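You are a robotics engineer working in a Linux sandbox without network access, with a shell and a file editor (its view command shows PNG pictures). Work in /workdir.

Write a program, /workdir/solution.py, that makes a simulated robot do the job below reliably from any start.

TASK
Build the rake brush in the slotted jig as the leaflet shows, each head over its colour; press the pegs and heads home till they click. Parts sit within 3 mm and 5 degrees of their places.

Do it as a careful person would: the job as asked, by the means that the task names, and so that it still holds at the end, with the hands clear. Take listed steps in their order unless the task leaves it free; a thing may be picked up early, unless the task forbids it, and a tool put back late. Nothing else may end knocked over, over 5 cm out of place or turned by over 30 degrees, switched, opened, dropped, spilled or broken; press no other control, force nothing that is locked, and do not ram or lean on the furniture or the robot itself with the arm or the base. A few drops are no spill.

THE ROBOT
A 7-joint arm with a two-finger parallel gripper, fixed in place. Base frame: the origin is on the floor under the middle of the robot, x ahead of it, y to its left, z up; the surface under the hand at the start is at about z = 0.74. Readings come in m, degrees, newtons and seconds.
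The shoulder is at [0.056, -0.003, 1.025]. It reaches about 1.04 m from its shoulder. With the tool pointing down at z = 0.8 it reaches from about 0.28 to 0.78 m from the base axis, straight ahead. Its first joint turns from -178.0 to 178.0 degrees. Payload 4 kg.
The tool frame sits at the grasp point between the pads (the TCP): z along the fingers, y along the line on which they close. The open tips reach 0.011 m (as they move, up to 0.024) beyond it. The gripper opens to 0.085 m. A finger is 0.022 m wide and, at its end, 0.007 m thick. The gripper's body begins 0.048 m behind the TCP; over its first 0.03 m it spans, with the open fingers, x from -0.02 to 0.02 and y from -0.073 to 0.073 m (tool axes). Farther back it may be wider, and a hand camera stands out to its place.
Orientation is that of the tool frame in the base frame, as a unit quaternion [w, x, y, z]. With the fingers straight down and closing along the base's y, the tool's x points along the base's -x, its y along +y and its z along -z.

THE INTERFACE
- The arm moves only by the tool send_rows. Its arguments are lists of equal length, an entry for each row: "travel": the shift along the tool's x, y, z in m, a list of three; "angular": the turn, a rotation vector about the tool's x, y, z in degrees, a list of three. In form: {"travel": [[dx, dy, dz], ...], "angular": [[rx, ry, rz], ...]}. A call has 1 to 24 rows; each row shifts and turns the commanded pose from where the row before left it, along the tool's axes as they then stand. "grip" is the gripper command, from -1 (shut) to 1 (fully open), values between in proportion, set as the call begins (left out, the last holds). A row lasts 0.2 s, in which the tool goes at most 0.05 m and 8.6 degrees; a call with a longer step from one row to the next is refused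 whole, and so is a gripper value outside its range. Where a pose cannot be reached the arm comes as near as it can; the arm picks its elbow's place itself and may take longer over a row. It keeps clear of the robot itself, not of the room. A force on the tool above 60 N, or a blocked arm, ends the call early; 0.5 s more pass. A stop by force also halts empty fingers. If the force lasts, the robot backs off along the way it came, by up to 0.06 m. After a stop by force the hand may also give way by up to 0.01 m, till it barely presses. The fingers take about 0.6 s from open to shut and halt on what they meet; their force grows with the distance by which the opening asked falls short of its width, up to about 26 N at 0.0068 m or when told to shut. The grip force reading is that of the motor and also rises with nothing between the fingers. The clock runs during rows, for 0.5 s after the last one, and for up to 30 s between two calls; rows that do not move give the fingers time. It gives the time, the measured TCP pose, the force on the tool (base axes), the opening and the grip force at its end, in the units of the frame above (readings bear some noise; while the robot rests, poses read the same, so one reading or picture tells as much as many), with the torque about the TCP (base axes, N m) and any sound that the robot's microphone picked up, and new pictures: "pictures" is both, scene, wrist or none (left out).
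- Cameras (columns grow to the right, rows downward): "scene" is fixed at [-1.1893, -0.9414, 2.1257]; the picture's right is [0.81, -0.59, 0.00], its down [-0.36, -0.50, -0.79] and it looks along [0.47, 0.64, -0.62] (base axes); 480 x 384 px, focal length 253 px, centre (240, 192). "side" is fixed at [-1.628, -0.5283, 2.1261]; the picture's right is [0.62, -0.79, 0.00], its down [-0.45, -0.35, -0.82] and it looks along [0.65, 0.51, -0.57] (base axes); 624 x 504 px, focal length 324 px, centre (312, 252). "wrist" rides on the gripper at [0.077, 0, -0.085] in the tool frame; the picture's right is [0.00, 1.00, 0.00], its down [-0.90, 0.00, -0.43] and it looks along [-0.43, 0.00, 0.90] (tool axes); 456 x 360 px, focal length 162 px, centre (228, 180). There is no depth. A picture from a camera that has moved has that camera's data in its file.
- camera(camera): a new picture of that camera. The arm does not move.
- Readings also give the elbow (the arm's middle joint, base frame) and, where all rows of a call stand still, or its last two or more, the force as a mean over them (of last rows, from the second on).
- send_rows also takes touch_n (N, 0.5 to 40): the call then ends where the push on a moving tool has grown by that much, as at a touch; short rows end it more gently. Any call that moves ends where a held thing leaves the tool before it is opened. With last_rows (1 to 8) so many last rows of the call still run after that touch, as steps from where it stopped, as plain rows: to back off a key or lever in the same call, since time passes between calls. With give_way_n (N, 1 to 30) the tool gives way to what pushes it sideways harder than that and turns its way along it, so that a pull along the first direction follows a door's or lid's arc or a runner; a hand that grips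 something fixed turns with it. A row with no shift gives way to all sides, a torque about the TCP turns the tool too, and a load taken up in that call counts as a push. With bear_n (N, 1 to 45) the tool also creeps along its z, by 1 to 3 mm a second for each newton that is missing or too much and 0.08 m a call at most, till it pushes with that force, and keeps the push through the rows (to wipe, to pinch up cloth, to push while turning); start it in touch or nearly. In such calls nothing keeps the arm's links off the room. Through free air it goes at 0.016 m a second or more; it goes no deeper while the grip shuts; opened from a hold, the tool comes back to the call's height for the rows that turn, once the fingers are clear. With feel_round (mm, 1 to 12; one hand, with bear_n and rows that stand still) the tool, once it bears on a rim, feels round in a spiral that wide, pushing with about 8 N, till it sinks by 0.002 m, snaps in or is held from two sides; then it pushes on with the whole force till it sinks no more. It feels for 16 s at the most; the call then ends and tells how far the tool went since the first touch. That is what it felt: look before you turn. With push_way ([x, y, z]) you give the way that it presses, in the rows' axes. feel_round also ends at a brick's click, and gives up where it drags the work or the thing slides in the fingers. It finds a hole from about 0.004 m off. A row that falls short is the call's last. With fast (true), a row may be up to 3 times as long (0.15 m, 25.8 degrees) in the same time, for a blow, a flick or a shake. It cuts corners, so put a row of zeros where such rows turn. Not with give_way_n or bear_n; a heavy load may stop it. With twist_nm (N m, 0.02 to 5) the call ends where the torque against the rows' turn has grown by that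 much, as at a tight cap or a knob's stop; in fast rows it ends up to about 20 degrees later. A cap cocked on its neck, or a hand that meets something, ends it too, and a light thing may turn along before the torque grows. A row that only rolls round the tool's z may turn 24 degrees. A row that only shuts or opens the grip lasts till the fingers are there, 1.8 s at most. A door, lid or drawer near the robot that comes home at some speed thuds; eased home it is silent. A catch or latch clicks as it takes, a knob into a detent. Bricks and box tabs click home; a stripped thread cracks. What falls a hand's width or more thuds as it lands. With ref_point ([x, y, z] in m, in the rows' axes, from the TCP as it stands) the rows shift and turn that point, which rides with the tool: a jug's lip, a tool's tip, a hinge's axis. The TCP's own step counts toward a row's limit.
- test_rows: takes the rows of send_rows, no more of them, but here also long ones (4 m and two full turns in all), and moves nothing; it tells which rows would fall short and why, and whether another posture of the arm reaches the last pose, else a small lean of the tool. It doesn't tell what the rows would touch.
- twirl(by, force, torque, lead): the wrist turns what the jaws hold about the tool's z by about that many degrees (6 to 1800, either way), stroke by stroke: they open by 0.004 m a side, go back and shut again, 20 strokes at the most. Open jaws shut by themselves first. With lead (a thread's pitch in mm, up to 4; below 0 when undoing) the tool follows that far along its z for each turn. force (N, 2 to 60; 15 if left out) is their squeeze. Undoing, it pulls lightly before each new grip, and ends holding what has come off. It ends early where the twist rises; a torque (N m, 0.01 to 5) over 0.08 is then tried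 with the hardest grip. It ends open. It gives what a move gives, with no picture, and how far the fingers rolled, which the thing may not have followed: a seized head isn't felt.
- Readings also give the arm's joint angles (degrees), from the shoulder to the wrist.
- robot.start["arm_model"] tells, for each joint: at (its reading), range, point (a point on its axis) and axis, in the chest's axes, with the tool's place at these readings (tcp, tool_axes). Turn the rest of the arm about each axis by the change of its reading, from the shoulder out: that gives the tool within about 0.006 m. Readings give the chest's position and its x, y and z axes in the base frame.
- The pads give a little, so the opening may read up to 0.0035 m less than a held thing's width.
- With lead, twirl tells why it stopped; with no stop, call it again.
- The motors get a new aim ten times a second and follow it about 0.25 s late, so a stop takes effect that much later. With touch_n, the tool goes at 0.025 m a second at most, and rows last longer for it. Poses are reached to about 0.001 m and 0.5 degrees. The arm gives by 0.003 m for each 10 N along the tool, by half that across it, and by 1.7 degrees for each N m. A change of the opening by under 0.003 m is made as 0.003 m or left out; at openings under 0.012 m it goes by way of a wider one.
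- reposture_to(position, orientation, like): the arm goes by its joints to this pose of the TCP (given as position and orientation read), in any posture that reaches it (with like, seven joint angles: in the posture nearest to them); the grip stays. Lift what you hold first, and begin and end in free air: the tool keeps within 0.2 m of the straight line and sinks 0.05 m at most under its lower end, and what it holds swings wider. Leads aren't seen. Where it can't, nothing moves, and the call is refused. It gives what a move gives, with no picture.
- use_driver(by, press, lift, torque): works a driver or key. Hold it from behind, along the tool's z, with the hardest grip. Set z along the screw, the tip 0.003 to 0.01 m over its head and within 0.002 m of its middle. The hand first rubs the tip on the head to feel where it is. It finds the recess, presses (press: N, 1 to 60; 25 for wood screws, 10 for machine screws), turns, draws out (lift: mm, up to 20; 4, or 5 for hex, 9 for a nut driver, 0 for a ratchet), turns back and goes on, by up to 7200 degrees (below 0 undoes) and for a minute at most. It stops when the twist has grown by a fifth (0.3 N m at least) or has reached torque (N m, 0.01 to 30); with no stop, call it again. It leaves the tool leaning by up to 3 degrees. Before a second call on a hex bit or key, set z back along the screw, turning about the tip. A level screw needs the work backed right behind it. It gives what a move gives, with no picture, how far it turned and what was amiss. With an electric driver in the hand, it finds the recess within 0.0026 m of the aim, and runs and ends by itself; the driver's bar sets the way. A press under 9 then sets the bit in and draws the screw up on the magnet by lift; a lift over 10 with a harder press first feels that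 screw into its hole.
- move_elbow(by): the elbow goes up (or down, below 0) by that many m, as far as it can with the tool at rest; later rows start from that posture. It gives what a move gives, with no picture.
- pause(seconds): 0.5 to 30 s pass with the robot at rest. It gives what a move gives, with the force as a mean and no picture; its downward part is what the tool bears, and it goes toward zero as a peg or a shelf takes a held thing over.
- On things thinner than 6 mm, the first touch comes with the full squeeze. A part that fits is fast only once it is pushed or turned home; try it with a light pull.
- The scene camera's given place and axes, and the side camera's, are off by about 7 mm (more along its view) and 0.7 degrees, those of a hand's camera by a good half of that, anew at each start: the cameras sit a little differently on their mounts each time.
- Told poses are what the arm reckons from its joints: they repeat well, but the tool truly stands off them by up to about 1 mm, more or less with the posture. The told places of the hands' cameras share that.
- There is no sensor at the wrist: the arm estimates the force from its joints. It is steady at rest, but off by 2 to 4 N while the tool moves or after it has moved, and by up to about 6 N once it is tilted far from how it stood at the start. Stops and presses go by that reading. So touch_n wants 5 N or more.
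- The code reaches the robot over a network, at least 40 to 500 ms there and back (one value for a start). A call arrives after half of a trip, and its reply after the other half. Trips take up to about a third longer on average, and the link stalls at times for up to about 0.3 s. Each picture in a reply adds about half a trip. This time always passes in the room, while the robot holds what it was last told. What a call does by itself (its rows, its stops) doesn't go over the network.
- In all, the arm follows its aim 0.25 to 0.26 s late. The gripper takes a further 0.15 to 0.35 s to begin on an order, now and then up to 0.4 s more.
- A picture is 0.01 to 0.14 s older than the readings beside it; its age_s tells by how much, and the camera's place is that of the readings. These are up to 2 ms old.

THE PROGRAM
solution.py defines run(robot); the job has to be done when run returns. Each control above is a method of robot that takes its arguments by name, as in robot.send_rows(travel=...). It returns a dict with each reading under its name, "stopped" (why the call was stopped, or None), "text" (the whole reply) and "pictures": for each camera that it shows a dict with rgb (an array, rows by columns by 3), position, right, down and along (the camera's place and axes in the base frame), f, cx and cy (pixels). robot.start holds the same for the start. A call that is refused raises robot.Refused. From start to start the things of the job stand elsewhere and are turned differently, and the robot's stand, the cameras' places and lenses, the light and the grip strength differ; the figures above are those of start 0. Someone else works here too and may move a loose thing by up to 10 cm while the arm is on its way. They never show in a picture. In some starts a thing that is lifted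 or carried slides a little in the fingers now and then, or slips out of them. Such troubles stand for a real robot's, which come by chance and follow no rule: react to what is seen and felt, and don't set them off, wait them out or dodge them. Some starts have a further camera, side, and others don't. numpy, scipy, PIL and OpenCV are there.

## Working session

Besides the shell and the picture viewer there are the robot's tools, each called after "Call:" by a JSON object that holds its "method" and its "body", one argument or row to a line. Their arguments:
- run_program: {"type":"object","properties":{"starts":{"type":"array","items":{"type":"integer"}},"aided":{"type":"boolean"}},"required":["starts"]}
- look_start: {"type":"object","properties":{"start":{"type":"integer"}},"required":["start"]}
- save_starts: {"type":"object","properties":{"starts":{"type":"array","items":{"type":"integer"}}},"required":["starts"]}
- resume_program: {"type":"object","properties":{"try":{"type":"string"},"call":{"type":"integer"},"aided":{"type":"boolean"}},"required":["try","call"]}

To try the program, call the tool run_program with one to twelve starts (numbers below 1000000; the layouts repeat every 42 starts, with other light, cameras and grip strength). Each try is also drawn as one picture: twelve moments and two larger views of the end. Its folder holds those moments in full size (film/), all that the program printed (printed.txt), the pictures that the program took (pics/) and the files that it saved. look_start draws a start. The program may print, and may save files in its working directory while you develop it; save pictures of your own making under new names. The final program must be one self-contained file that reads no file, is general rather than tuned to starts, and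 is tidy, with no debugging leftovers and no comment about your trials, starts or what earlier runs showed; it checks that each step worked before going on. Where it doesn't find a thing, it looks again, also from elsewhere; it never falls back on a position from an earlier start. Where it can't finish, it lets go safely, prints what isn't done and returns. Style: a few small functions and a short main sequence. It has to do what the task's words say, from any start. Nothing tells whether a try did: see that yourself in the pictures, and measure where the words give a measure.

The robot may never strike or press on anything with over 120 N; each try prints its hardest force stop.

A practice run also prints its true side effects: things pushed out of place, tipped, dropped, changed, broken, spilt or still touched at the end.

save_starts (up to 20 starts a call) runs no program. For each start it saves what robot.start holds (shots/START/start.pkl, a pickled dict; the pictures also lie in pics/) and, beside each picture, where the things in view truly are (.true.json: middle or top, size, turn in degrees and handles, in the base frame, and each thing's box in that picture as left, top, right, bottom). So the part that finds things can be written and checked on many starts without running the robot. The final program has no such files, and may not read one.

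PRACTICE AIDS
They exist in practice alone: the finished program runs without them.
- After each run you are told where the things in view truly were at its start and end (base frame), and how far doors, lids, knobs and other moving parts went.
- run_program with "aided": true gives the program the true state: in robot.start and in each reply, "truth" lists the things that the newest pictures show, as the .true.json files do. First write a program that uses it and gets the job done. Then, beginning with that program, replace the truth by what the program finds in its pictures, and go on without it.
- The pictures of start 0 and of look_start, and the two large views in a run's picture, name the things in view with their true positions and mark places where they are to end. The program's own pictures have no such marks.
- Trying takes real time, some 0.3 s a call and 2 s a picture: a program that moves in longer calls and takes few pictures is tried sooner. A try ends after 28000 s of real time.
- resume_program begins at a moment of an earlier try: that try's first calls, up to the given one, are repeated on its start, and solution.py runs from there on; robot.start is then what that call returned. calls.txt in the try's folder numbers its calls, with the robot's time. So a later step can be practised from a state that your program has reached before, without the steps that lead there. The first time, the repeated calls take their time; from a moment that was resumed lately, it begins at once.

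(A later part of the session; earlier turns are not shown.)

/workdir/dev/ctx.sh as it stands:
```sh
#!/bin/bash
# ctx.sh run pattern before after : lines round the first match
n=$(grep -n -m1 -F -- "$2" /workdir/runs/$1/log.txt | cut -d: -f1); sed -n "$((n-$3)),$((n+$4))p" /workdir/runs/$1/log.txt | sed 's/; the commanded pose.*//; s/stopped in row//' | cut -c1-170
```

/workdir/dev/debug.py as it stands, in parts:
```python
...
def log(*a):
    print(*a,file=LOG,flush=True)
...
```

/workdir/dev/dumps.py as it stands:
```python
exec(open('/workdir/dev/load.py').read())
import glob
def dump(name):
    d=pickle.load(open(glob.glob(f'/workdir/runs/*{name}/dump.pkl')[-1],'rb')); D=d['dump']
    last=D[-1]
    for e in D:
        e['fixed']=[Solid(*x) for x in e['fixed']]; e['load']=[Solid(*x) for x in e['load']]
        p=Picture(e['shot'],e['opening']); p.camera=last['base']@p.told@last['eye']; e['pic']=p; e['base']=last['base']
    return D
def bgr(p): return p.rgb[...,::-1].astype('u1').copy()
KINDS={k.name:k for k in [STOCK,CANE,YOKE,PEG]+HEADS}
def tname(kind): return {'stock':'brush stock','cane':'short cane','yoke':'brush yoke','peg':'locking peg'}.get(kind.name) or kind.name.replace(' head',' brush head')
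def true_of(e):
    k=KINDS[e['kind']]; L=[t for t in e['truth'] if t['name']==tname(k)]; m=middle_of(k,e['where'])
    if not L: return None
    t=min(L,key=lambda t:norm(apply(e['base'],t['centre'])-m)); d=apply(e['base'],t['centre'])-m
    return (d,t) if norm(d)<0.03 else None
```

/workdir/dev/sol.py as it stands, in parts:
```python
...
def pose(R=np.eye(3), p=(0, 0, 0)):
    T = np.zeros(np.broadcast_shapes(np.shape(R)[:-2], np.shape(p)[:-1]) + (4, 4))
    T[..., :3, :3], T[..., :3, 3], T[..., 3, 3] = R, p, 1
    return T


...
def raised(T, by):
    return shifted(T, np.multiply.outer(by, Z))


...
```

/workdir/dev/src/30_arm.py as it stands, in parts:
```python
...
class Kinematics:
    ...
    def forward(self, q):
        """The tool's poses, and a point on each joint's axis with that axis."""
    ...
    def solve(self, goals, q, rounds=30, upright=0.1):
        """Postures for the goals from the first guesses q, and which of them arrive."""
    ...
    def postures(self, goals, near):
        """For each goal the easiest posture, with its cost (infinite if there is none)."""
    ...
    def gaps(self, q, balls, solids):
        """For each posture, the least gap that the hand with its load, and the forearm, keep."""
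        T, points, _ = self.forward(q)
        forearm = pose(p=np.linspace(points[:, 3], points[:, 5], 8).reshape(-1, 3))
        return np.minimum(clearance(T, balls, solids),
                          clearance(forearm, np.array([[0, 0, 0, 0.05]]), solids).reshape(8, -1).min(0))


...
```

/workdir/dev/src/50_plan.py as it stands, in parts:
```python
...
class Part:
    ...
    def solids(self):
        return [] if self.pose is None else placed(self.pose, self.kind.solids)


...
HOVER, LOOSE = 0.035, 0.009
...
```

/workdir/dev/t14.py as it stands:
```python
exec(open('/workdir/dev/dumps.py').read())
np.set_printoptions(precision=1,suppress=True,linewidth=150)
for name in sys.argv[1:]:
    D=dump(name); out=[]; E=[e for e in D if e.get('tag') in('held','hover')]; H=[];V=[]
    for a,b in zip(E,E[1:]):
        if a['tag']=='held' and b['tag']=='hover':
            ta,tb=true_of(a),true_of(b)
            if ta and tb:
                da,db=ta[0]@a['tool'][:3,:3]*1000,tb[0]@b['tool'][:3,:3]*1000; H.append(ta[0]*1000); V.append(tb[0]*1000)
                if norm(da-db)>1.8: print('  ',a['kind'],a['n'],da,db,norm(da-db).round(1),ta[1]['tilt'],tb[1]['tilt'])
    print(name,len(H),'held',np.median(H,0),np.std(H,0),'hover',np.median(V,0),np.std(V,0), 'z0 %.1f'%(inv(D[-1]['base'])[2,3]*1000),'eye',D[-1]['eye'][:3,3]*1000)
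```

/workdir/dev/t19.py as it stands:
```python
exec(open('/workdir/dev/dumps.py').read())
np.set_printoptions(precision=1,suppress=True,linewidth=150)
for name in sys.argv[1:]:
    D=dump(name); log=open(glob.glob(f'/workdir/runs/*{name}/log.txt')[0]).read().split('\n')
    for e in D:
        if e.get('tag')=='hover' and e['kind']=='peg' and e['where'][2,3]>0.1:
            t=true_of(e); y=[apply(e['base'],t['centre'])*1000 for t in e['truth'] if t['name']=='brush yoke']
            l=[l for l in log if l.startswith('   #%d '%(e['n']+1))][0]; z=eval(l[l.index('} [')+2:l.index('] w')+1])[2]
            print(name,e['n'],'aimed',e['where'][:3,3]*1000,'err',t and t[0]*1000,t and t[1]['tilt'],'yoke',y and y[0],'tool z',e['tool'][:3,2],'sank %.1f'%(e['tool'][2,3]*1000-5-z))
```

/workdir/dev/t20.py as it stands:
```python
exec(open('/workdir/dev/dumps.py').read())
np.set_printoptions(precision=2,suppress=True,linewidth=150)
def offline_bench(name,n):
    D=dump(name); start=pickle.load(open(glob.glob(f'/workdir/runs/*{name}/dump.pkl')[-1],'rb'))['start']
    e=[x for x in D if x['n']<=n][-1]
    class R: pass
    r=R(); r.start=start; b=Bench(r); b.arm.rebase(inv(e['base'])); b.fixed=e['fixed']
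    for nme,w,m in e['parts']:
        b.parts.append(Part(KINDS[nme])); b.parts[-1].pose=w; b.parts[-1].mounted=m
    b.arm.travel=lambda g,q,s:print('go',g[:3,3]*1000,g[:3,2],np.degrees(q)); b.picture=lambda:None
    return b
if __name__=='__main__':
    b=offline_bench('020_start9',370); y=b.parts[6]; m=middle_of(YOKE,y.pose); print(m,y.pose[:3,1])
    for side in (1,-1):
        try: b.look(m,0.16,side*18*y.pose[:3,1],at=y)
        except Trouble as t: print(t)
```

Call:
{"method": "run_program", "body": {
  "starts": [0,2,3,4,7,9,10,11],
  "aided": true
}}

```text
start 0: the program ran to its end; ended at 1535 s after 815 calls; force stops 0; side effects: none; picture: runs/021_start0/film.png
truly, at the start (base frame, m): brush stock middle [0.458, -0.35, 0.751], turned -109.0 degrees; brush yoke middle [0.252, -0.625, 0.745], turned 46.0 degrees; short cane middle [0.678, -0.364, 0.778], turned -135.0 degrees; short cane middle [0.649, -0.393, 0.778], turned -135.0 degrees; short cane middle [0.62, -0.422, 0.778], turned -135.0 degrees; short cane middle [0.591, -0.451, 0.778], turned -135.0 degrees; short cane middle [0.562, -0.48, 0.778], turned -135.0 degrees; flax brush head middle [0.285, -0.687, 0.761], turned 61.0 degrees; pine brush head middle [0.292, -0.791, 0.749], turned 1.0 degrees; rush brush head middle [0.186, -0.591, 0.749], turned 155.0 degrees; heather brush head middle [0.249, -0.81, 0.749], turned 92.0 degrees; hemp brush head middle [0.34, -0.508, 0.749], turned 134.0 degrees
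truly, at the end (base frame, m): brush stock middle [0.438, -0.51, 0.802], turned -135.0 degrees; brush yoke middle [0.438, -0.51, 0.868], turned 45.0 degrees; short cane middle [0.47, -0.479, 0.875], turned 136.0 degrees; short cane middle [0.454, -0.494, 0.875], turned 136.0 degrees; short cane middle [0.439, -0.51, 0.875], turned 134.0 degrees; short cane middle [0.423, -0.525, 0.875], turned 144.0 degrees; flax brush head middle [0.469, -0.479, 0.928], turned 4.0 degrees; pine brush head middle [0.454, -0.494, 0.928], turned 27.0 degrees; rush brush head middle [0.438, -0.51, 0.928], turned 44.0 degrees; heather brush head middle [0.422, -0.525, 0.928], turned 86.0 degrees; locking peg middle [0.485, -0.463, 0.867], turned 17.0 degrees; rake brush leaflet middle [0.597, -0.667, 0.873], turned -135.0 degrees; twine bridle middle [0.633, -0.159, 0.749], turned -135.0 degrees; new tuft middle [0.735, -0.198, 0.777], turned -135.0 degrees
Trouble: the fingers missed the peg.
Trouble: the fingers missed the peg.
Trouble: the fingers missed the peg.
calls 813 t 1535 mounted 14 clicks 7 parked peg hemp peg heat pine flax cpu 202

start 2: the program ran to its end; ended at 1120 s after 649 calls; force stops 0; side effects: none; picture: runs/021_start2/film.png
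truly, at the start (base frame, m): brush stock middle [0.462, 0.209, 0.751], turned -105.0 degrees; brush yoke middle [0.472, -0.273, 0.745], turned 15.0 degrees; short cane middle [0.637, 0.272, 0.778], turned -90.0 degrees; short cane middle [0.637, 0.231, 0.778], turned -90.0 degrees; short cane middle [0.637, 0.19, 0.778], turned -90.0 degrees; short cane middle [0.637, 0.149, 0.778], turned -90.0 degrees; short cane middle [0.637, 0.108, 0.778], turned -90.0 degrees; flax brush head middle [0.551, -0.108, 0.756], turned -113.0 degrees; pine brush head middle [0.371, -0.049, 0.749], turned -51.0 degrees; rush brush head middle [0.441, 0.009, 0.749], turned 70.0 degrees; heather brush head middle [0.664, -0.188, 0.749], turned -178.0 degrees; hemp brush head middle [0.611, -0.07, 0.749], turned -2.0 degrees; locking peg middle [0.667, 0.142, 0.746], turned -111.0 degrees; rake brush leaflet middle [0.798, 0.015, 0.873], turned -89.0 degrees; madder ink bottle middle [0.46, -0.39, 0.775], turned -95.0 degrees; walnut ink bottle middle [0.56, -0.405, 0.775], turned -86.0 degrees
truly, at the end (base frame, m): brush stock middle [0.57, 0.0, 0.802], turned -90.0 degrees; brush yoke middle [0.571, 0.0, 0.868], turned 90.0 degrees; short cane middle [0.571, 0.044, 0.875], turned -89.0 degrees; short cane middle [0.57, 0.022, 0.875], turned -90.0 degrees; short cane middle [0.57, 0.0, 0.875], turned -91.0 degrees; short cane middle [0.571, -0.022, 0.875], turned -92.0 degrees; short cane middle [0.571, -0.045, 0.875], turned -98.0 degrees; flax brush head middle [0.57, 0.044, 0.928], turned 79.0 degrees; pine brush head middle [0.57, 0.022, 0.928], turned 103.0 degrees; rush brush head middle [0.57, 0.0, 0.928], turned 91.0 degrees; heather brush head middle [0.57, -0.022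, 0.928], turned 14.0 degrees; hemp brush head middle [0.571, -0.045, 0.928], turned -77.0 degrees; locking peg middle [0.57, -0.066, 0.867], turned -134.0 degrees; locking peg middle [0.57, 0.066, 0.866], turned 95.0 degrees; rake brush leaflet middle [0.798, 0.015, 0.873], turned -89.0 degrees
calls 649 t 1120 mounted 14 clicks 7 parked peg hemp peg flax cpu 116

start 3: the program ran to its end; ended at 1215 s after 602 calls; force stops 0; side effects: none; picture: runs/021_start3/film.png
truly, at the start (base frame, m): brush stock middle [0.511, 0.07, 0.751], turned -90.0 degrees; brush yoke middle [0.461, -0.328, 0.745], turned -54.0 degrees; short cane middle [0.687, 0.172, 0.778], turned -90.0 degrees; short cane middle [0.687, 0.131, 0.778], turned -90.0 degrees; short cane middle [0.687, 0.09, 0.778], turned -90.0 degrees; short cane middle [0.687, 0.049, 0.778], turned -90.0 degrees; flax brush head middle [0.456, -0.267, 0.755], turned -36.0 degrees; pine brush head middle [0.566, -0.301, 0.749], turned 159.0 degrees; rush brush head middle [0.505, -0.087, 0.749], turned -141.0 degrees; heather brush head middle [0.521, -0.178, 0.749], turned 7.0 degrees; hemp brush head middle [0.596, -0.022, 0.749], turned -103.0 degrees; locking peg middle [0.573, -0.245, 0.746], turned 169.0 degrees; madder ink bottle middle [0.51, -0.49, 0.775], turned -95.0 degrees; woad ink bottle middle [0.51, -0.565, 0.775], turned -84.0 degrees; walnut ink bottle middle [0.61, -0.505, 0.775], turned -86.0 degrees
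truly, at the end (base frame, m): brush stock middle [0.62, -0.1, 0.802], turned -90.0 degrees; brush yoke middle [0.62, -0.101, 0.868], turned -90.0 degrees; short cane middle [0.621, -0.056, 0.875], turned -90.0 degrees; short cane middle [0.62, -0.078, 0.875], turned -89.0 degrees; short cane middle [0.62, -0.1, 0.875], turned -89.0 degrees; short cane middle [0.62, -0.122, 0.875], turned -89.0 degrees; short cane middle [0.621, -0.144, 0.875], turned -89.0 degrees; flax brush head middle [0.62, -0.056, 0.928], turned 105.0 degrees; pine brush head middle [0.62, -0.078, 0.928], turned 91.0 degrees; rush brush head middle [0.62, -0.1, 0.928], turned 92.0 degrees; heather brush head middle [0.62, -0.122, 0.928], turned 88.0 degrees; hemp brush head middle [0.62, -0.144, 0.928], turned 144.0 degrees; locking peg middle [0.62, -0.034, 0.866], turned 71.0 degrees; rake brush leaflet middle [0.844, -0.1, 0.873], turned -90.0 degrees; twine bridle middle [0.51, 0.285, 0.749], turned -90.0 degrees; new tuft middle [0.61, 0.33, 0.777], turned -90.0 degrees
calls 602 t 1214 mounted 14 clicks 7 parked peg hemp flax cpu 96

start 4: the program ran to its end; ended at 1121 s after 619 calls; force stops 0; side effects: none; picture: runs/021_start4/film.png
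truly, at the start (base frame, m): brush stock middle [0.56, 0.153, 0.751], turned -71.0 degrees; brush yoke middle [0.529, -0.308, 0.745], turned -133.0 degrees; short cane middle [0.737, 0.222, 0.778], turned -90.0 degrees; short cane middle [0.737, 0.181, 0.778], turned -90.0 degrees; short cane middle [0.737, 0.14, 0.778], turned -90.0 degrees; flax brush head middle [0.531, -0.011, 0.749], turned -117.0 degrees; pine brush head middle [0.761, -0.37, 0.749], turned 102.0 degrees; rush brush head middle [0.618, -0.282, 0.749], turned 69.0 degrees; heather brush head middle [0.57, 0.004, 0.749], turned 46.0 degrees; hemp brush head middle [0.692, -0.395, 0.749], turned -90.0 degrees; locking peg middle [0.511, -0.134, 0.746], turned 134.0 degrees; twine bridle middle [0.56, 0.335, 0.749], turned -90.0 degrees; brass collar middle [0.56, 0.41, 0.751], turned -90.0 degrees; clamp ring middle [0.56, 0.49, 0.744], turned -90.0 degrees; new tuft middle [0.66, 0.38, 0.777], turned -90.0 degrees; paintbrush handle middle [0.65, 0.56, 0.799], turned -90.0 degrees
truly, at the end (base frame, m): brush stock middle [0.67, -0.05, 0.802], turned -90.0 degrees; brush yoke middle [0.67, -0.05, 0.868], turned -90.0 degrees; short cane middle [0.67, -0.028, 0.875], turned -179.0 degrees; short cane middle [0.67, -0.05, 0.875], turned -163.0 degrees; short cane middle [0.67, -0.072, 0.875], turned -91.0 degrees; short cane middle [0.671, -0.094, 0.875], turned -86.0 degrees; flax brush head middle [0.67, -0.006, 0.928], turned -10.0 degrees; pine brush head middle [0.67, -0.028, 0.928], turned 77.0 degrees; rush brush head middle [0.67, -0.05, 0.928], turned 91.0 degrees; heather brush head middle [0.67, -0.072, 0.928], turned 95.0 degrees; locking peg middle [0.67, 0.016, 0.866],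 turned 154.0 degrees; rake brush leaflet middle [0.871, -0.066, 0.873], turned -93.0 degrees; twine bridle middle [0.56, 0.335, 0.749], turned -90.0 degrees; new tuft middle [0.66, 0.38, 0.777], turned -90.0 degrees
calls 619 t 1121 mounted 14 clicks 7 parked peg pine cpu 95

start 7: the program ran to its end; ended at 1455 s after 808 calls; force stops 0; side effects: none; picture: runs/021_start7/film.png
truly, at the start (base frame, m): brush stock middle [0.399, 0.039, 0.751], turned -91.0 degrees; brush yoke middle [0.407, -0.289, 0.745], turned -143.0 degrees; short cane middle [0.587, 0.122, 0.778], turned -90.0 degrees; short cane middle [0.587, 0.081, 0.778], turned -90.0 degrees; short cane middle [0.587, 0.04, 0.778], turned -90.0 degrees; short cane middle [0.587, -0.001, 0.778], turned -90.0 degrees; short cane middle [0.587, -0.042, 0.778], turned -90.0 degrees; flax brush head middle [0.435, -0.108, 0.749], turned 41.0 degrees; pine brush head middle [0.381, -0.12, 0.749], turned -129.0 degrees; rush brush head middle [0.598, -0.471, 0.749], turned -144.0 degrees; heather brush head middle [0.323, -0.296, 0.749], turned -83.0 degrees; hemp brush head middle [0.524, -0.484, 0.749], turned -140.0 degrees; locking peg middle [0.492, -0.291, 0.746], turned -65.0 degrees; madder ink bottle middle [0.41, -0.54, 0.775], turned -95.0 degrees; walnut ink bottle middle [0.51, -0.555, 0.775], turned -86.0 degrees; woad ink bottle middle [0.41, -0.615, 0.775], turned -84.0 degrees
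truly, at the end (base frame, m): brush stock middle [0.52, -0.15, 0.802], turned -90.0 degrees; brush yoke middle [0.52, -0.15, 0.868], turned -90.0 degrees; short cane middle [0.521, -0.194, 0.875], turned 0.0 degrees; flax brush head middle [0.52, -0.106, 0.928], turned 90.0 degrees; pine brush head middle [0.52, -0.128, 0.928], turned 88.0 degrees; rush brush head middle [0.52, -0.15, 0.928], turned 101.0 degrees; heather brush head middle [0.52, -0.172, 0.928], turned 101.0 degrees; hemp brush head middle [0.52, -0.194, 0.928], turned 89.0 degrees; locking peg middle [0.52, -0.084, 0.866], turned 172.0 degrees; locking peg middle [0.52, -0.216, 0.866], turned -107.0 degrees; rake brush leaflet middle [0.73, -0.147, 0.873], turned -91.0 degrees
Trouble: the peg isn't in its place.
Trouble: the heather head didn't go in.
Trouble: the arm was stopped: the held thing left the tool; the commanded pose is now the measured one.
calls 802 t 1455 mounted 14 clicks 7 parked peg peg peg rush cpu 210

start 9: the program ran to its end; ended at 1111 s after 671 calls; force stops 0; side effects: none; picture: runs/021_start9/film.png
truly, at the start (base frame, m): brush stock middle [0.542, -0.005, 0.751], turned -84.0 degrees; brush yoke middle [0.803, -0.409, 0.745], turned -142.0 degrees; short cane middle [0.737, 0.172, 0.778], turned -90.0 degrees; short cane middle [0.737, 0.131, 0.778], turned -90.0 degrees; short cane middle [0.737, 0.09, 0.778], turned -90.0 degrees; short cane middle [0.737, 0.049, 0.778], turned -90.0 degrees; short cane middle [0.737, 0.008, 0.778], turned -90.0 degrees; flax brush head middle [0.703, -0.403, 0.757], turned -24.0 degrees; pine brush head middle [0.519, -0.332, 0.749], turned -49.0 degrees; rush brush head middle [0.581, -0.331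, 0.749], turned 118.0 degrees; heather brush head middle [0.639, -0.336, 0.749], turned 77.0 degrees; hemp brush head middle [0.589, -0.262, 0.749], turned -110.0 degrees; twine bridle middle [0.56, 0.285, 0.749], turned -90.0 degrees; brass collar middle [0.56, 0.36, 0.751], turned -90.0 degrees; new tuft middle [0.66, 0.33, 0.777], turned -90.0 degrees; clamp ring middle [0.56, 0.44, 0.744], turned -90.0 degrees
truly, at the end (base frame, m): brush stock middle [0.67, -0.1, 0.802], turned -90.0 degrees; brush yoke middle [0.671, -0.101, 0.868], turned 90.0 degrees; short cane middle [0.67, -0.122, 0.875], turned -91.0 degrees; short cane middle [0.67, -0.144, 0.875], turned -90.0 degrees; flax brush head middle [0.671, -0.057, 0.928], turned -92.0 degrees; pine brush head middle [0.67, -0.078, 0.928], turned 67.0 degrees; rush brush head middle [0.67, -0.1, 0.928], turned 89.0 degrees; heather brush head middle [0.67, -0.122, 0.928], turned 89.0 degrees; hemp brush head middle [0.67, -0.144, 0.928], turned 87.0 degrees; locking peg middle [0.67, -0.034, 0.866], turned 116.0 degrees; locking peg middle [0.67, -0.166, 0.865], turned -89.0 degrees; rake brush leaflet middle [0.894, -0.1, 0.873], turned -90.0 degrees
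calls 671 t 1111 mounted 14 clicks 7 parked peg peg yoke cpu 112

start 10: the program ran to its end; ended at 1080 s after 645 calls; force stops 0; side effects: none; picture: runs/021_start10/film.png
truly, at the start (base frame, m): brush stock middle [0.615, 0.136, 0.751], turned -91.0 degrees; brush yoke middle [0.757, -0.244, 0.745], turned -89.0 degrees; short cane middle [0.737, 0.172, 0.778], turned -90.0 degrees; short cane middle [0.737, 0.131, 0.778], turned -90.0 degrees; short cane middle [0.737, 0.09, 0.778], turned -90.0 degrees; flax brush head middle [0.504, -0.279, 0.749], turned 155.0 degrees; pine brush head middle [0.745, -0.129, 0.749], turned 54.0 degrees; rush brush head middle [0.557, -0.344, 0.749], turned 69.0 degrees; heather brush head middle [0.588, -0.254, 0.749], turned 10.0 degrees; hemp brush head middle [0.544, -0.108, 0.749], turned 49.0 degrees; locking peg middle [0.72, 0.242, 0.746], turned 124.0 degrees; madder ink bottle middle [0.56, -0.49, 0.775], turned -95.0 degrees
truly, at the end (base frame, m): brush stock middle [0.67, -0.099, 0.802], turned -90.0 degrees; brush yoke middle [0.671, -0.1, 0.868], turned -90.0 degrees; short cane middle [0.671, -0.055, 0.875], turned 177.0 degrees; short cane middle [0.671, -0.078, 0.875], turned 178.0 degrees; short cane middle [0.67, -0.1, 0.875], turned -95.0 degrees; short cane middle [0.67, -0.121, 0.875], turned -92.0 degrees; short cane middle [0.67, -0.143, 0.875], turned -87.0 degrees; flax brush head middle [0.671, -0.056, 0.928], turned 92.0 degrees; pine brush head middle [0.67, -0.077, 0.928], turned -100.0 degrees; rush brush head middle [0.67, -0.1, 0.928], turned 91.0 degrees; heather brush head middle [0.67, -0.122, 0.928], turned 87.0 degrees; hemp brush head middle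 [0.67, -0.143, 0.928], turned 89.0 degrees; locking peg middle [0.671, -0.033, 0.865], turned 135.0 degrees; rake brush leaflet middle [0.889, -0.083, 0.873], turned -89.0 degrees; twine bridle middle [0.56, 0.285, 0.749], turned -90.0 degrees; new tuft middle [0.66, 0.33, 0.777], turned -90.0 degrees
calls 645 t 1080 mounted 14 clicks 7 parked peg pine cpu 105

start 11: the program ran to its end; ended at 2109 s after 931 calls; force stops 0; side effects: none; picture: runs/021_start11/film.png
truly, at the start (base frame, m): brush stock middle [0.512, -0.044, 0.751], turned -98.0 degrees; brush yoke middle [0.762, -0.552, 0.745], turned 4.0 degrees; short cane middle [0.687, 0.031, 0.778], turned -90.0 degrees; short cane middle [0.687, -0.01, 0.778], turned -90.0 degrees; short cane middle [0.687, -0.051, 0.778], turned -90.0 degrees; short cane middle [0.687, -0.092, 0.778], turned -90.0 degrees; flax brush head middle [0.535, -0.476, 0.749], turned -101.0 degrees; pine brush head middle [0.722, -0.39, 0.749], turned -33.0 degrees; rush brush head middle [0.507, -0.295, 0.749], turned -168.0 degrees; heather brush head middle [0.445, -0.247, 0.749], turned -14.0 degrees; hemp brush head middle [0.699, -0.14, 0.749], turned 154.0 degrees; locking peg middle [0.706, -0.242, 0.746], turned -118.0 degrees; locking peg middle [0.679, -0.173, 0.746], turned 166.0 degrees; brass collar middle [0.51, 0.26, 0.751], turned -90.0 degrees; twine bridle middle [0.51, 0.185, 0.749], turned -90.0 degrees; new tuft middle [0.61, 0.23, 0.777], turned -90.0 degrees
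truly, at the end (base frame, m): brush stock middle [0.62, -0.2, 0.802], turned -90.0 degrees; brush yoke middle [0.621, -0.2, 0.868], turned -90.0 degrees; short cane middle [0.621, -0.244, 0.875], turned -89.0 degrees; flax brush head middle [0.62, -0.156, 0.928], turned -38.0 degrees; pine brush head middle [0.62, -0.179, 0.928], turned 7.0 degrees; rush brush head middle [0.62, -0.2, 0.928], turned -43.0 degrees; heather brush head middle [0.621, -0.222, 0.928], turned 83.0 degrees; hemp brush head middle [0.62, -0.244, 0.928], turned 119.0 degrees; locking peg middle [0.62, -0.134, 0.866], turned -77.0 degrees; locking peg middle [0.62, -0.266, 0.866], turned -88.0 degrees; rake brush leaflet middle [0.844, -0.2, 0.873], turned -90.0 degrees
Trouble: the fingers missed the peg.
Trouble: the fingers missed the peg.
Trouble: the fingers missed the peg.
Trouble: no free way for the arm.
Trouble: the arm was stopped: the held thing left the tool; the commanded pose is now the measured one.
Trouble: no free way for the arm.
Trouble: no free way for the arm.
Trouble: a part slipped out of the fingers.
Trouble: the arm was stopped: the held thing left the tool; the commanded pose is now the measured one.
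calls 929 t 2109 mounted 14 clicks 7 parked peg peg hemp flax cpu 297
```

```bash
cd /workdir/runs; for s in 0 7 11; do echo "=== $s"; grep -v '^   #' 021_start$s/log.txt | grep -v -E '^    fit|^  find|plan_parking|mounted|== mount' | grep -B4 '!!' | cut -c1-150 | grep -v '^--'; done
```

```text
=== 0
  press peg
  located peg [123.0, 253.0, 6.0] true-est [0.3, -0.4, 1.1] tilt 90/90 1.9s
== make room for peg
  pick cost 3.3 w6/22 [115.0, 256.0, 29.0] z [ 0.24  0.1  -0.97] goal [-120.0, -21.0, 7.0] put z [ 0.  0. -1.]
!! pick the fingers missed the peg
  located peg [168.0, 277.0, 6.0] true-est [0.2, 0.6, 2.1] tilt 90/90 1.8s
== make room for peg
  pick cost 4.6 w13/39 [162.0, 270.0, 27.0] z [ 0.57 -0.41 -0.71] goal [-120.0, -21.0, 7.0] put z [ 0.    0.71 -0.71]
!! pick the fingers missed the peg
  located peg [160.0, 271.0, 6.0] true-est [-0.0, 0.4, 2.1] tilt 90/90 2.2s
== make room for peg
  pick cost 5.2 w13/39 [153.0, 266.0, 27.0] z [ 0.54 -0.46 -0.71] goal [-120.0, -21.0, 7.0] put z [ 0.    0.71 -0.71]
!! pick the fingers missed the peg
=== 7
   held peg true-est [0.1, 0.5, 2.7] tilt 89/90
   hover peg true-est [0.8, 3.4, 0.3] tilt 1/0
   before release peg true-est [1.1, 8.7, 8.0] tilt 19/1
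  press peg
!! press_home the peg isn't in its place
  located heather head [-196.0, -145.0, 9.0] true-est [0.2, -0.1, 0.7] tilt 89/90 4.3s
  pick cost 2.4 w18/35 [-191.0, -144.0, 27.0] z [-0.69 -0.13 -0.71] goal [0.0, -22.0, 153.0] put z [-0.   -0.71 -0.71]
   held heather head true-est [0.6, -0.4, 0.1] tilt 89/90
   hover heather head true-est [0.9, -3.7, -2.2] tilt 19/0
!! mount the heather head didn't go in
   before release rush head true-est [0.8, 1.2, 1.0] tilt 90/90
  located rush head [-117.0, -90.0, 9.0] true-est [0.2, 1.1, 0.7] tilt 90/90 4.0s
  pick cost 2.8 w18/35 [-117.0, -84.0, 25.0] z [ 0.   -0.79 -0.61] goal [0.0, 0.0, 153.0] put z [-0.   -0.61 -0.79]
   held rush head true-est [0.6, 1.2, 0.6] tilt 90/90
!! mount the arm was stopped: the held thing left the tool; the commanded pose is now the measured one
=== 11
label ['hemp head', 'heather head', 'rush head', 'pine head', 'flax head']
  located peg [86.0, -42.0, 6.0] true-est [-0.6, -0.4, -0.7] tilt 90/90 3.2s
== make room for peg
  pick cost 1.8 w13/30 [92.0, -30.0, 26.0] z [ 0.  0. -1.] goal [-120.0, 50.0, 7.0] put z [-0.  0. -1.]
!! pick the fingers missed the peg
  located peg [100.0, -70.0, 6.0] true-est [-0.7, -0.5, -0.7] tilt 90/90 1.4s
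== make room for peg
  pick cost 3.1 w6/16 [91.0, -77.0, 29.0] z [ 0.25 -0.08 -0.97] goal [-120.0, 50.0, 7.0] put z [-0. -0. -1.]
!! pick the fingers missed the peg
  located peg [111.0, -74.0, 7.0] true-est [-0.8, -0.7, -0.7] tilt 90/90 1.5s
== make room for peg
  pick cost 3.4 w6/12 [100.0, -82.0, 29.0] z [ 0.23 -0.12 -0.97] goal [-120.0, 50.0, 7.0] put z [-0. -0. -1.]
!! pick the fingers missed the peg
  located yoke [142.0, -352.0, 5.0] true-est [-0.7, -0.2, -0.2] tilt 0/0 2.4s
== make room for yoke
  pick cost 5.5 w22/39 [110.0, -351.0, 30.0] z [ 0.6  -0.12 -0.79] goal [-120.0, 120.0, 0.0] put z [-0.61  0.   -0.79]
   held yoke true-est [0.7, -0.9, 0.9] tilt 2/0
!! make_room no free way for the arm
   before release heather head true-est [0.3, -0.5, 1.0] tilt 1/1
  located rush head [-114.0, -95.0, 9.0] true-est [0.3, -0.0, -0.5] tilt 90/90 3.8s
  pick cost 4.1 w18/35 [-133.0, -99.0, 29.0] z [-0.37 -0.08 -0.92] goal [0.0, 0.0, 153.0] put z [-0.   -0.92 -0.38]
   held rush head true-est [0.5, 0.0, -1.1] tilt 90/90
!! mount the arm was stopped: the held thing left the tool; the commanded pose is now the measured one
  located pine head [102.0, -190.0, 9.0] true-est [-0.5, -0.3, -0.5] tilt 90/90 3.8s
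== make room for pine head
  pick cost 2.1 w18/35 [93.0, -192.0, 31.0] z [ 0.22 -0.14 -0.97] goal [-120.0, -34.0, 10.0] put z [-0.26  0.   -0.97]
   held pine head true-est [0.1, -0.2, -0.7] tilt 90/90
!! make_room no free way for the arm
  located pine head [102.0, -190.0, 9.0] true-est [-0.4, -0.1, -0.5] tilt 90/90 4.4s
== make room for pine head
  pick cost 2.1 w18/29 [94.0, -193.0, 31.0] z [ 0.22 -0.14 -0.97] goal [-120.0, -34.0, 10.0] put z [-0.26  0.   -0.97]
   held pine head true-est [-0.4, -0.5, 0.1] tilt 90/90
!! make_room no free way for the arm
   before release pine head true-est [-0.1, -0.5, -0.1] tilt 2/1
  located flax head [-86.0, -277.0, 9.0] true-est [0.0, 0.4, -0.5] tilt 90/90 2.2s
  pick cost 2.5 w18/35 [-85.0, -272.0, 29.0] z [-0.07 -0.38 -0.92] goal [0.0, 44.0, 153.0] put z [-0.   -0.92 -0.38]
   held flax head true-est [0.3, 0.2, -0.7] tilt 90/90
!! mount the arm was stopped: the held thing left the tool; the commanded pose is now the measured one
```

```bash
cd /workdir/dev; python t14.py 021_start{0,2,3,4,7,9,10,11}; python t19.py 021_start{0,2,3,4,7,9,10,11}; grep -c feel_round ../runs/021*/log.txt;  grep -c bear_n ../runs/021*/log.txt
```

```text
   stock 104 [ 1.  -0.  -2.6] [ 1.4  0.4 -0.8] 1.8 90 0
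   peg 333 [ 1.4 -0.4 -1.8] [-0.4 -0.5 -1.3] 1.9 90 1
   pine head 693 [ 1.4 -0.3 -0.2] [-0.4  0.3 -0.4] 1.9 90 90
021_start0 20 held [0.1 0.1 1.7] [0.7 0.5 0.7] hover [-0.   0.1  1.8] [0.4 0.6 0.7] z0 738.4 eye [ 0.4 -1.8 13.5]
021_start2 18 held [-0.1  0.3  0.1] [0.5 0.4 0.5] hover [-0.1  0.3  0.5] [0.4 0.4 0.9] z0 739.9 eye [-2.4 -3.8  4.1]
021_start3 17 held [-0.3 -0.4  0.1] [0.5 0.4 0.6] hover [-0.3 -0.2  0.2] [0.4 0.5 0.8] z0 739.7 eye [-1.6 -2.6  0.6]
   stock 64 [ 0.7  0.4 -0.2] [-1.2 -0.   0.5] 2.0 90 4
   cane 161 [ 0.9 -0.4 -0.4] [-0.3  0.4 -1.5] 1.8 0 1
021_start4 16 held [-0.2 -0.1  0.1] [0.6 0.7 0.8] hover [-0.   0.1  0.1] [0.4 0.8 1. ] z0 740.0 eye [-1.5 -2.8  5.3]
   peg 447 [-0.4  0.2 -0.6] [-1.8 -0.1 -1.9] 1.9 89 2
   heather head 530 [ 0.3  0.5 -0.4] [ 1.1 -0.9  4.2] 4.8 89 19
   rush head 627 [ 2.7  0.1 -0.7] [1.4 1.3 0.2] 2.0 90 90
   rush head 691 [-0.2 -1.1 -0.7] [ 1.3  0.8 -1.1] 2.4 90 1
   pine head 730 [ 1.1  0.6 -2.1] [-0.2 -1.2 -1.8] 2.2 90 0
021_start7 20 held [1.  0.4 0.8] [0.9 0.8 1.2] hover [0.7 0.6 0.8] [0.9 1.4 1.5] z0 739.0 eye [ 3.  -0.8  4.9]
   cane 239 [ 0.9 -1.1  1.2] [-1.4 -0.7 -0.7] 3.0 0 0
   peg 360 [ 0.9  1.9 -0.4] [-0.8 -0.8 -1.1] 3.3 90 1
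   peg 405 [-0.5 -0.7  1.7] [ 1.2 -0.6  0.3] 2.2 90 1
   hemp head 461 [-0.1  0.3  0.3] [-2.1 -0.1 -0.3] 2.2 90 1
   rush head 539 [0.4 0.8 1. ] [ 1.7 -0.2 -0.9] 2.5 90 0
021_start9 17 held [-0.7 -0.6 -0.3] [0.5 0.6 0.8] hover [-0.3 -0.4  0.5] [0.6 0.5 0.7] z0 740.3 eye [-1.  -1.7 -3.4]
   pine head 80 [ 0.2  0.1 -1. ] [-1.2 -1.2 -0.7] 1.9 90 90
   flax head 616 [0.7 1.2 0.5] [ 1.  -1.  -1.1] 2.8 90 1
021_start10 16 held [-0.1 -0.7  0. ] [0.7 0.7 0.6] hover [ 0.4 -0.3  0.6] [0.6 1.  1. ] z0 739.6 eye [-3.5 -1.8 -0.2]
   yoke 395 [-1.2 -0.7 -0.2] [-0.8  1.   1. ] 2.1 2 1
   peg 481 [-1.5 -0.9 -0.1] [-2.7  0.   1. ] 1.8 89 2
021_start11 20 held [-0.2 -0.3 -0.2] [0.7 0.5 0.6] hover [-0.1  0.1 -0. ] [0.5 0.6 0.8] z0 740.2 eye [ 1.1 -2.1 -6.3]
021_start0 339 aimed [  0.3 -66.4 147.9] err [ 0.1 -0.8  1.2] 1 yoke [  1.1   0.1 129.6] tool z [ 0.4  0.6 -0.7] sank 27.9
021_start0 506 aimed [ -0.   66.3 147.8] err [-0.2  1.7  0.3] 2 yoke [  1.1   1.5 129.6] tool z [ 0.4 -0.6 -0.7] sank 27.2
021_start2 328 aimed [ -0.4 -66.  148.3] err [-1.   0.  -1.6] 2 yoke [  0.7   0.1 128.1] tool z [ 0.4  0.6 -0.7] sank 20.9
021_start2 391 aimed [ -0.5  66.2 147.9] err [ 0.3 -0.2 -0.2] 0 yoke [ -0.3   1.1 128.1] tool z [ 0.4 -0.7 -0.5] sank 27.5
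021_start3 342 aimed [  0.5 -66.1 147.8] err [ 0.1 -0.5  0. ] 1 yoke [  0.6  -0.5 128.3] tool z [ 0.5  0.8 -0.4] sank 27.0
021_start3 387 aimed [ -0.4  66.3 147.5] err [-0.   0.2 -0.7] 2 yoke [  0.6   0.5 128.3] tool z [-0.  -0.9 -0.4] sank 26.7
021_start4 285 aimed [ -0.3 -65.5 148.1] err [-0.5 -0.6 -0.6] 1 yoke [  0.3  -1.2 128. ] tool z [ 0.5  0.8 -0.4] sank 27.5
021_start4 357 aimed [  0.   65.7 147.5] err [-0.7  1.1  0. ] 1 yoke [  0.3   0.8 128. ] tool z [ 0.4 -0.6 -0.7] sank 11.6
021_start7 292 aimed [  0.4 -66.  148. ] err [-0.6 -1.5 -0.6] 0 yoke [  1.8   0.5 129. ] tool z [ 0.4  0.6 -0.7] sank 14.0
021_start7 364 aimed [  0.1  66.  148.1] err [0.8 3.4 0.3] 1 yoke [  0.8   1.5 129. ] tool z [-0.  -0.9 -0.4] sank 11.3
021_start7 452 aimed [ -0.3  66.1 148.4] err [ 0.1  2.4 -0.9] 2 yoke [  0.8   0.5 129. ] tool z [ 0.  -0.9 -0.4] sank 27.7
021_start9 365 aimed [  0.2 -66.  148. ] err [-1.4 -0.7  0.2] 1 yoke [ -0.    0.2 127.7] tool z [ 0.4  0.6 -0.7] sank 22.9
021_start9 412 aimed [  0.3  65.6 148.2] err [ 0.9 -0.4  1. ] 1 yoke [ -1.    0.3 127.7] tool z [ 0.5 -0.8 -0.4] sank 12.5
021_start10 339 aimed [ -0.  -66.4 147.7] err [-0.9 -2.2 -1.8] 2 yoke [  1.2  -0.6 128.4] tool z [ 0.4  0.6 -0.7] sank 13.4
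021_start10 407 aimed [  0.1  66.  148.4] err [ 0.3  1.4 -0.4] 2 yoke [  1.2   0.4 128.4] tool z [ 0.5 -0.8 -0.4] sank 11.7
021_start11 486 aimed [ -0.1 -66.2 147.9] err [-0.6 -1.  -2.6] 2 yoke [  0.3  -0.3 127.8] tool z [ 0.4  0.6 -0.7] sank 26.2
021_start11 530 aimed [ -0.   65.5 147.8] err [-0.5  1.2 -0.5] 1 yoke [  0.3   0.7 127.8] tool z [-0.  -0.9 -0.4] sank 28.0
../runs/021_start0/log.txt:1
../runs/021_start10/log.txt:1
../runs/021_start11/log.txt:0
../runs/021_start2/log.txt:0
../runs/021_start3/log.txt:0
../runs/021_start4/log.txt:1
../runs/021_start7/log.txt:2
../runs/021_start9/log.txt:0
../runs/021_start0/log.txt:3
../runs/021_start10/log.txt:4
../runs/021_start11/log.txt:0
../runs/021_start2/log.txt:0
../runs/021_start3/log.txt:0
../runs/021_start4/log.txt:3
../runs/021_start7/log.txt:5
../runs/021_start9/log.txt:1
```

```bash
cd /workdir/runs; for s in 4 7 9 10 0; do echo "== $s"; grep -v '^    fit' 021_start$s/log.txt | awk '/hover/{h=$0; n=0; buf=""; on=1; next} on{buf=buf"\n"$0; if(/bear_n/)n=1; if(/before release|!!/){ if(n)print h buf; on=0}}' | grep -v 'send  \[' | sed 's/; the commanded pose.*{/ {/; s/; the commanded pose.*//; s/stopped in row//; s/it sank and bears again, or is held from two sides/SANK/; s/the tool went since the first touch/went/; s/send //' | cut -c1-150; done
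```

```text
== 4
   hover stock true-est [0.0, 0.0, -1.3] tilt 4/0
   #72 t171 {'touch_n': 7} [-18.3, -0.0, 104.2] w26.0 [0.6, 2.1, 1.3]  2: TOUCH
   #73 t173 {'bear_n': 10} [-18.6, -0.1, 104.0] w26.0 [0.0, 2.6, 8.1]  
   #74 t182 {'bear_n': 10, 'feel_round': 5} [-19.7, 0.7, 64.6] w26.0 [0.7, 1.6, 2.4]  2: SANK {'went': [-0.0013, 0.0007, -0.0396]}
   before release stock true-est [0.3, -0.3, -1.2] tilt 2/8
   hover peg true-est [-0.7, 1.1, 0.0] tilt 1/0
   #358 t651 {'touch_n': 7} [-9.6, 83.2, 179.0] w12.8 [-1.7, 2.4, 0.3]  2: TOUCH
   #359 t653 {'bear_n': 10} [-9.8, 84.0, 164.8] w12.8 [-1.8, 1.7, 5.0]  
   #361 t655 {'touch_n': 7} [-8.8, 82.5, 164.6] w12.8 [-1.3, 1.5, 2.1]  1: TOUCH
   before release peg true-est [-2.8, 2.7, -0.4] tilt 7/0
== 7
   hover peg true-est [-0.6, -1.5, -0.6] tilt 0/0
   #293 t468 {'touch_n': 7} [-9.4, -84.8, 176.4] w12.9 [-0.4, -0.7, 0.9]  2: TOUCH
   #294 t470 {'bear_n': 10} [-9.0, -83.8, 174.8] w12.9 [-0.3, -0.1, 9.0]  
   #296 t472 {'touch_n': 7} [-9.2, -84.2, 159.6] w12.9 [-0.4, 1.8, 3.8]  1: TOUCH
   before release peg true-est [-0.5, -1.2, 1.7] tilt 2/1
   hover peg true-est [0.8, 3.4, 0.3] tilt 1/0
   #365 t585 {'touch_n': 7} [0.4, 88.2, 175.2] w12.9 [-1.8, -0.5, 5.1]  2: TOUCH
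   #366 t586 {'bear_n': 10} [0.2, 88.6, 174.3] w12.9 [-2.6, -0.6, 10.1]  
   #367 t603 {'bear_n': 10, 'feel_round': 5} [2.6, 83.9, 170.1] w12.9 [-2.1, 0.5, 8.9]  {'went': [0.0022, -0.0049, -0.0044]}
   #369 t605 {'touch_n': 7} [2.3, 83.2, 167.6] w12.9 [-2.7, 1.7, 5.1]  1: TOUCH
   before release peg true-est [1.1, 8.7, 8.0] tilt 19/1
   hover heather head true-est [0.9, -3.7, -2.2] tilt 19/0
   #538 t915 {'touch_n': 7} [1.0, -4.9, 211.2] w17.5 [-2.4, 0.7, 2.4]  2: TOUCH
   #539 t916 {'bear_n': 10} [0.8, -4.7, 210.7] w17.5 [-0.9, 1.2, 9.8]  
   #540 t933 {'bear_n': 10, 'feel_round': 5} [-3.5, -1.9, 210.9] w17.5 [-1.8, 2.1, 5.7]  {'went': [-0.0044, 0.0027, 0.0003]}
!! mount the heather head didn't go in
== 9
   hover peg true-est [0.9, -0.4, 1.0] tilt 1/0
   #413 t668 {'touch_n': 7} [-10.7, 85.6, 173.9] w12.7 [-1.4, -0.9, 4.4]  2: TOUCH
   #414 t670 {'bear_n': 10} [-11.0, 85.7, 165.3] w12.7 [-1.6, -1.5, 6.4]  
   #416 t671 {'touch_n': 7} [-11.2, 86.2, 157.2] w12.7 [-3.5, -2.0, 9.8]  
   before release peg true-est [0.3, 0.3, 0.8] tilt 1/0
== 10
   hover cane true-est [1.0, -1.4, 0.7] tilt 0/0
   #270 t463 {'touch_n': 7} [0.1, 47.7, 182.8] w12.0 [0.5, -0.6, -0.3]  2: TOUCH
   #271 t465 {'bear_n': 10} [0.5, 48.2, 169.7] w12.0 [-0.4, -0.9, 5.8]  
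   before release cane true-est [0.0, -0.6, 0.3] tilt 0/0
   hover peg true-est [-0.9, -2.2, -1.8] tilt 2/0
   #340 t575 {'touch_n': 7} [-10.0, -84.0, 176.8] w12.8 [-0.6, -0.6, 3.3]  2: TOUCH
   #341 t577 {'bear_n': 10} [-9.9, -83.3, 169.9] w12.8 [-0.8, -0.6, 7.7]  
   #343 t579 {'touch_n': 7} [-9.8, -85.0, 166.6] w12.8 [-0.9, -0.3, 1.9]  1: TOUCH
   before release peg true-est [-1.7, -1.3, -0.7] tilt 3/1
   hover peg true-est [0.3, 1.4, -0.4] tilt 2/0
   #408 t698 {'touch_n': 7} [-10.1, 85.0, 174.7] w12.8 [0.4, -2.6, 5.3]  2: TOUCH
   #409 t700 {'bear_n': 10} [-10.4, 85.3, 174.1] w12.8 [0.2, -1.8, 9.8]  
   #410 t707 {'bear_n': 10, 'feel_round': 5} [-11.2, 81.5, 163.2] w12.8 [-0.5, -2.9, 6.8]  2: SANK {'went': [-0.0006, -0.0036, -0.0111]}
   #412 t709 {'touch_n': 7} [-9.9, 82.0, 161.6] w12.8 [0.3, -1.9, 4.4]  1: TOUCH
   before release peg true-est [-1.0, 3.5, 0.7] tilt 10/1
== 0
   hover hemp head true-est [-0.0, 1.0, 1.7] tilt 1/0
   #554 t1053 {'touch_n': 7} [-0.0, -24.1, 199.7] w17.6 [-3.0, 1.7, -0.8]  2: TOUCH
   #555 t1055 {'bear_n': 10} [0.2, -24.1, 190.9] w17.6 [-4.2, 1.8, 7.5]  
   #557 t1057 {'touch_n': 7} [0.7, -24.7, 188.9] w17.6 [-2.6, 1.8, 12.1]  
   before release hemp head no truth
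   hover heather head true-est [0.2, 0.8, 2.3] tilt 2/0
   #616 t1170 {'touch_n': 7} [0.2, -3.4, 187.8] w17.6 [-1.7, -0.6, -0.6]  2: TOUCH
   #617 t1171 {'bear_n': 10} [0.7, -4.6, 186.8] w17.6 [-4.0, 0.0, 10.4]  
   #618 t1183 {'bear_n': 10, 'feel_round': 5} [3.7, -8.2, 179.0] w17.6 [-3.0, 3.3, 3.3]  2: SANK {'went': [-0.0005, -0.0047, -0.0076]}
   #620 t1185 {'touch_n': 7} [4.1, -8.4, 179.2] w17.6 [-5.2, 1.2, 1.9]  1: TOUCH
   before release heather head true-est [0.0, 2.0, 3.0] tilt 4/2
```

```bash
cd /workdir/runs; for s in 0 11; do grep -B3 '!! pick' 021_start$s/log.txt | grep -E "touch|-1.0" | cut -c1-120; done; ../dev/ctx.sh 021_start7 'hover heather head true-est [0.9, -3.7' 9 0
```

```text
   #374 t639 send {'touch_n': 7} [115.3, 256.2, 28.7] w22.1 [-1.8, 0.2, 1.7]  
   #375 t641 send {'grip': -1.0} [115.3, 256.2, 28.8] w0.0 [-0.8, 1.0, 0.5]  
   #405 t716 send {'touch_n': 7} [161.9, 270.6, 26.6] w38.7 [-2.5, 1.8, 2.4]  
   #406 t717 send {'grip': -1.0} [161.9, 270.6, 26.7] w16.6 [-2.5, 1.7, 2.6]  
   #436 t804 send {'touch_n': 7} [153.0, 266.7, 27.3] w38.7 [-3.2, 3.0, -0.1]  
   #437 t805 send {'grip': -1.0} [154.0, 268.4, 32.3] w0.0 [-4.1, 2.8, 5.6]  
   #46 t142 send {'touch_n': 7} [92.7, -30.0, 25.9] w30.4 [1.5, 0.1, 3.2]  
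   #47 t143 send {'grip': -1.0} [92.6, -30.1, 26.0] w0.0 [1.4, -0.1, 3.3]  
   #75 t220 send {'touch_n': 7} [90.9, -77.1, 28.9] w16.7 [1.9, 0.3, 3.8]  
   #76 t221 send {'grip': -1.0} [91.0, -77.0, 29.3] w0.0 [0.7, 1.2, 1.0]  
   #104 t298 send {'touch_n': 7} [99.6, -82.3, 28.6] w12.7 [2.6, -0.0, 4.1]  
   #105 t299 send {'grip': -1.0} [99.7, -82.2, 30.3] w0.0 [2.8, 0.7, 5.7]  
   #530 t899 send  [-191.5, -144.1, 61.8] w17.5 [-0.2, 2.2, -0.9]  
   held heather head true-est [0.6, -0.4, 0.1] tilt 89/90
   #531 t901 repo  [-191.9, -143.2, 162.8] w17.5 [-0.6, 1.6, -0.9]  
   #532 t904 repo  [-127.8, -97.1, 217.7] w17.5 [-1.0, 1.0, 0.4]  
   #533 t907 repo  [-63.3, -50.5, 271.8] w17.5 [-2.1, 1.5, -0.6]  
   #534 t910 repo  [0.4, -4.4, 327.2] w17.5 [-2.4, 1.4, 0.9]  
   #535 t912 repo  [-0.2, -5.1, 227.4] w17.5 [-2.9, 0.7, 0.3]  
   #536 t912 send  [-0.1, -4.6, 222.5] w17.5 [-4.4, 1.1, 1.1]  
   #537 t913 send  [-0.2, -4.5, 222.5] w17.5 [-4.4, 1.1, 1.2]  
   hover heather head true-est [0.9, -3.7, -2.2] tilt 19/0
```

```bash
cd /workdir/dev; cat > t21.py <<'E'
exec(open('/workdir/dev/t20.py').read().split("if __name__")[0])
name='021_start11'; D=dump(name); log=open(f'/workdir/runs/{name}/log.txt').read().split('\n')
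for i,l in enumerate(log):
    if 'no free way' in l:
        n=int([x for x in log[:i] if x.startswith('   #')][-1].split()[0][1:]); e=[x for x in D if x['n']<=n][-1]
        b=offline_bench(name,n); arm=b.arm; k=KINDS[e['kind']]; part=[p for p in b.parts if p.kind is k][0]
        q,_=arm.kinematics.postures(e['tool'][None],np.radians([0,35,0,85,0,60,0])); arm.q=q[0]; arm.tool=e['tool']; arm.opening=e['opening']; arm.load=e['load']
        put=part.pose@inv(inv(e['tool'])@e['where']); goal=raised(put,HOVER); post,_=arm.kinematics.postures(goal[None],arm.q); solids=b.solids(part)
        print(e['kind'],np.degrees(arm.q),np.degrees(post[0]),goal[:3,3])
        q = arm.kinematics.solve(goal[None], post, upright=0.02)[0][0]
        balls, ends = arm.balls(), np.array([arm.tool[:3, 3], goal[:3, 3]]); at_ends = arm.kinematics.gaps(np.array([arm.q, q]), balls, solids); print('ends',at_ends*1000)
        for lift in (0, 0.03, 0.06, 0.1, 0.15, 0.22, 0.3):
            route = arm.route(q, lift); path = np.linspace(np.vstack([arm.q, route[:-1]]), route, 14)[1:].transpose(1,0,2).reshape(-1, 7); T=arm.kinematics.forward(path)[0]
            away = norm(T[:, None, :3, 3] - ends, axis=2); needed = np.minimum(np.min(np.minimum(at_ends - 0.001, at_ends / 3) + 0.05 * np.maximum(away - 0.04, 0), 1),0.015)
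            g=arm.kinematics.gaps(path, balls, solids); j=np.argmin(g-needed); s=min(solids,key=lambda s:arm.kinematics.gaps(path[j:j+1],balls,[s])[0])
            print(lift,len(route),j,'gap %.1f need %.1f'%(g[j]*1000,needed[j]*1000),T[j,:3,3]*1000,s.stuff,s.pose[:3,3]*1000)
E
python t21.py
```

```text
yoke [ -46.08   74.23    1.87   31.87  -31.06   45.94 -129.6 ] [ -49.61   88.62    2.26    8.    -32.93   71.78 -123.17] [ 0.11 -0.35  0.07]
ends [ 18.26 -45.82]
0 1 12 gap -45.8 need -44.4 [  68.01 -321.7    -3.71] mat [ 100.    0. -100.]
0.03 3 38 gap -45.8 need -44.4 [  68.01 -321.7    -3.71] mat [ 100.    0. -100.]
0.06 3 38 gap -45.8 need -44.4 [  68.01 -321.7    -3.71] mat [ 100.    0. -100.]
0.1 3 38 gap -45.8 need -44.4 [  68.01 -321.7    -3.71] mat [ 100.    0. -100.]
0.15 3 38 gap -45.8 need -44.4 [  68.01 -321.7    -3.71] mat [ 100.    0. -100.]
0.22 3 38 gap -45.8 need -44.4 [  68.01 -321.7    -3.71] mat [ 100.    0. -100.]
0.3 3 38 gap -45.8 need -44.4 [  68.01 -321.7    -3.71] mat [ 100.    0. -100.]
pine head [-32.69  65.74  -6.15  41.91   7.36  57.5   85.1 ] [-31.61  65.61  -2.6   41.92   3.53  57.54  86.66] [ 0.09 -0.19  0.07]
ends [17.27 17.46]
0 1 0 gap 17.3 need 5.8 [  93.58 -192.54   65.66] other [218.   0. 125.]
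0.03 3 38 gap 17.5 need 5.8 [  93.28 -192.47   65.47] other [218.   0. 125.]
0.06 3 38 gap 17.5 need 5.8 [  93.28 -192.47   65.47] other [218.   0. 125.]
0.1 3 12 gap 20.0 need 8.8 [  93.62 -192.56  165.71] mat [ 100.    0. -100.]
0.15 3 12 gap 20.0 need 11.3 [  93.62 -192.56  215.71] mat [ 100.    0. -100.]
0.22 3 10 gap 20.0 need 15.0 [ 119.21 -209.01  309.05] mat [ 100.    0. -100.]
0.3 3 7 gap 20.0 need 15.0 [ 119.26 -209.04  307.02] mat [ 100.    0. -100.]
pine head [-32.79  66.07  -6.21  41.09   7.01  58.21  85.68] [-31.75  65.75  -2.64  41.45   3.17  57.85  87.4 ] [ 0.09 -0.19  0.07]
ends [16.61 16.99]
0 1 0 gap 16.6 need 5.5 [  94.2  -192.67   65.72] other [218.   0. 125.]
0.03 3 38 gap 17.0 need 5.5 [  94.12 -193.03   66.25] other [218.   0. 125.]
0.06 3 38 gap 17.0 need 5.5 [  94.12 -193.03   66.25] other [218.   0. 125.]
0.1 3 25 gap 20.0 need 8.6 [  94.12 -193.03  166.25] mat [ 100.    0. -100.]
0.15 3 25 gap 20.0 need 11.1 [  94.12 -193.03  216.25] mat [ 100.    0. -100.]
0.22 3 10 gap 20.0 need 15.0 [ 119.76 -209.14  309.21] mat [ 100.    0. -100.]
0.3 3 7 gap 20.0 need 15.0 [ 119.81 -209.17  307.18] mat [ 100.    0. -100.]
```

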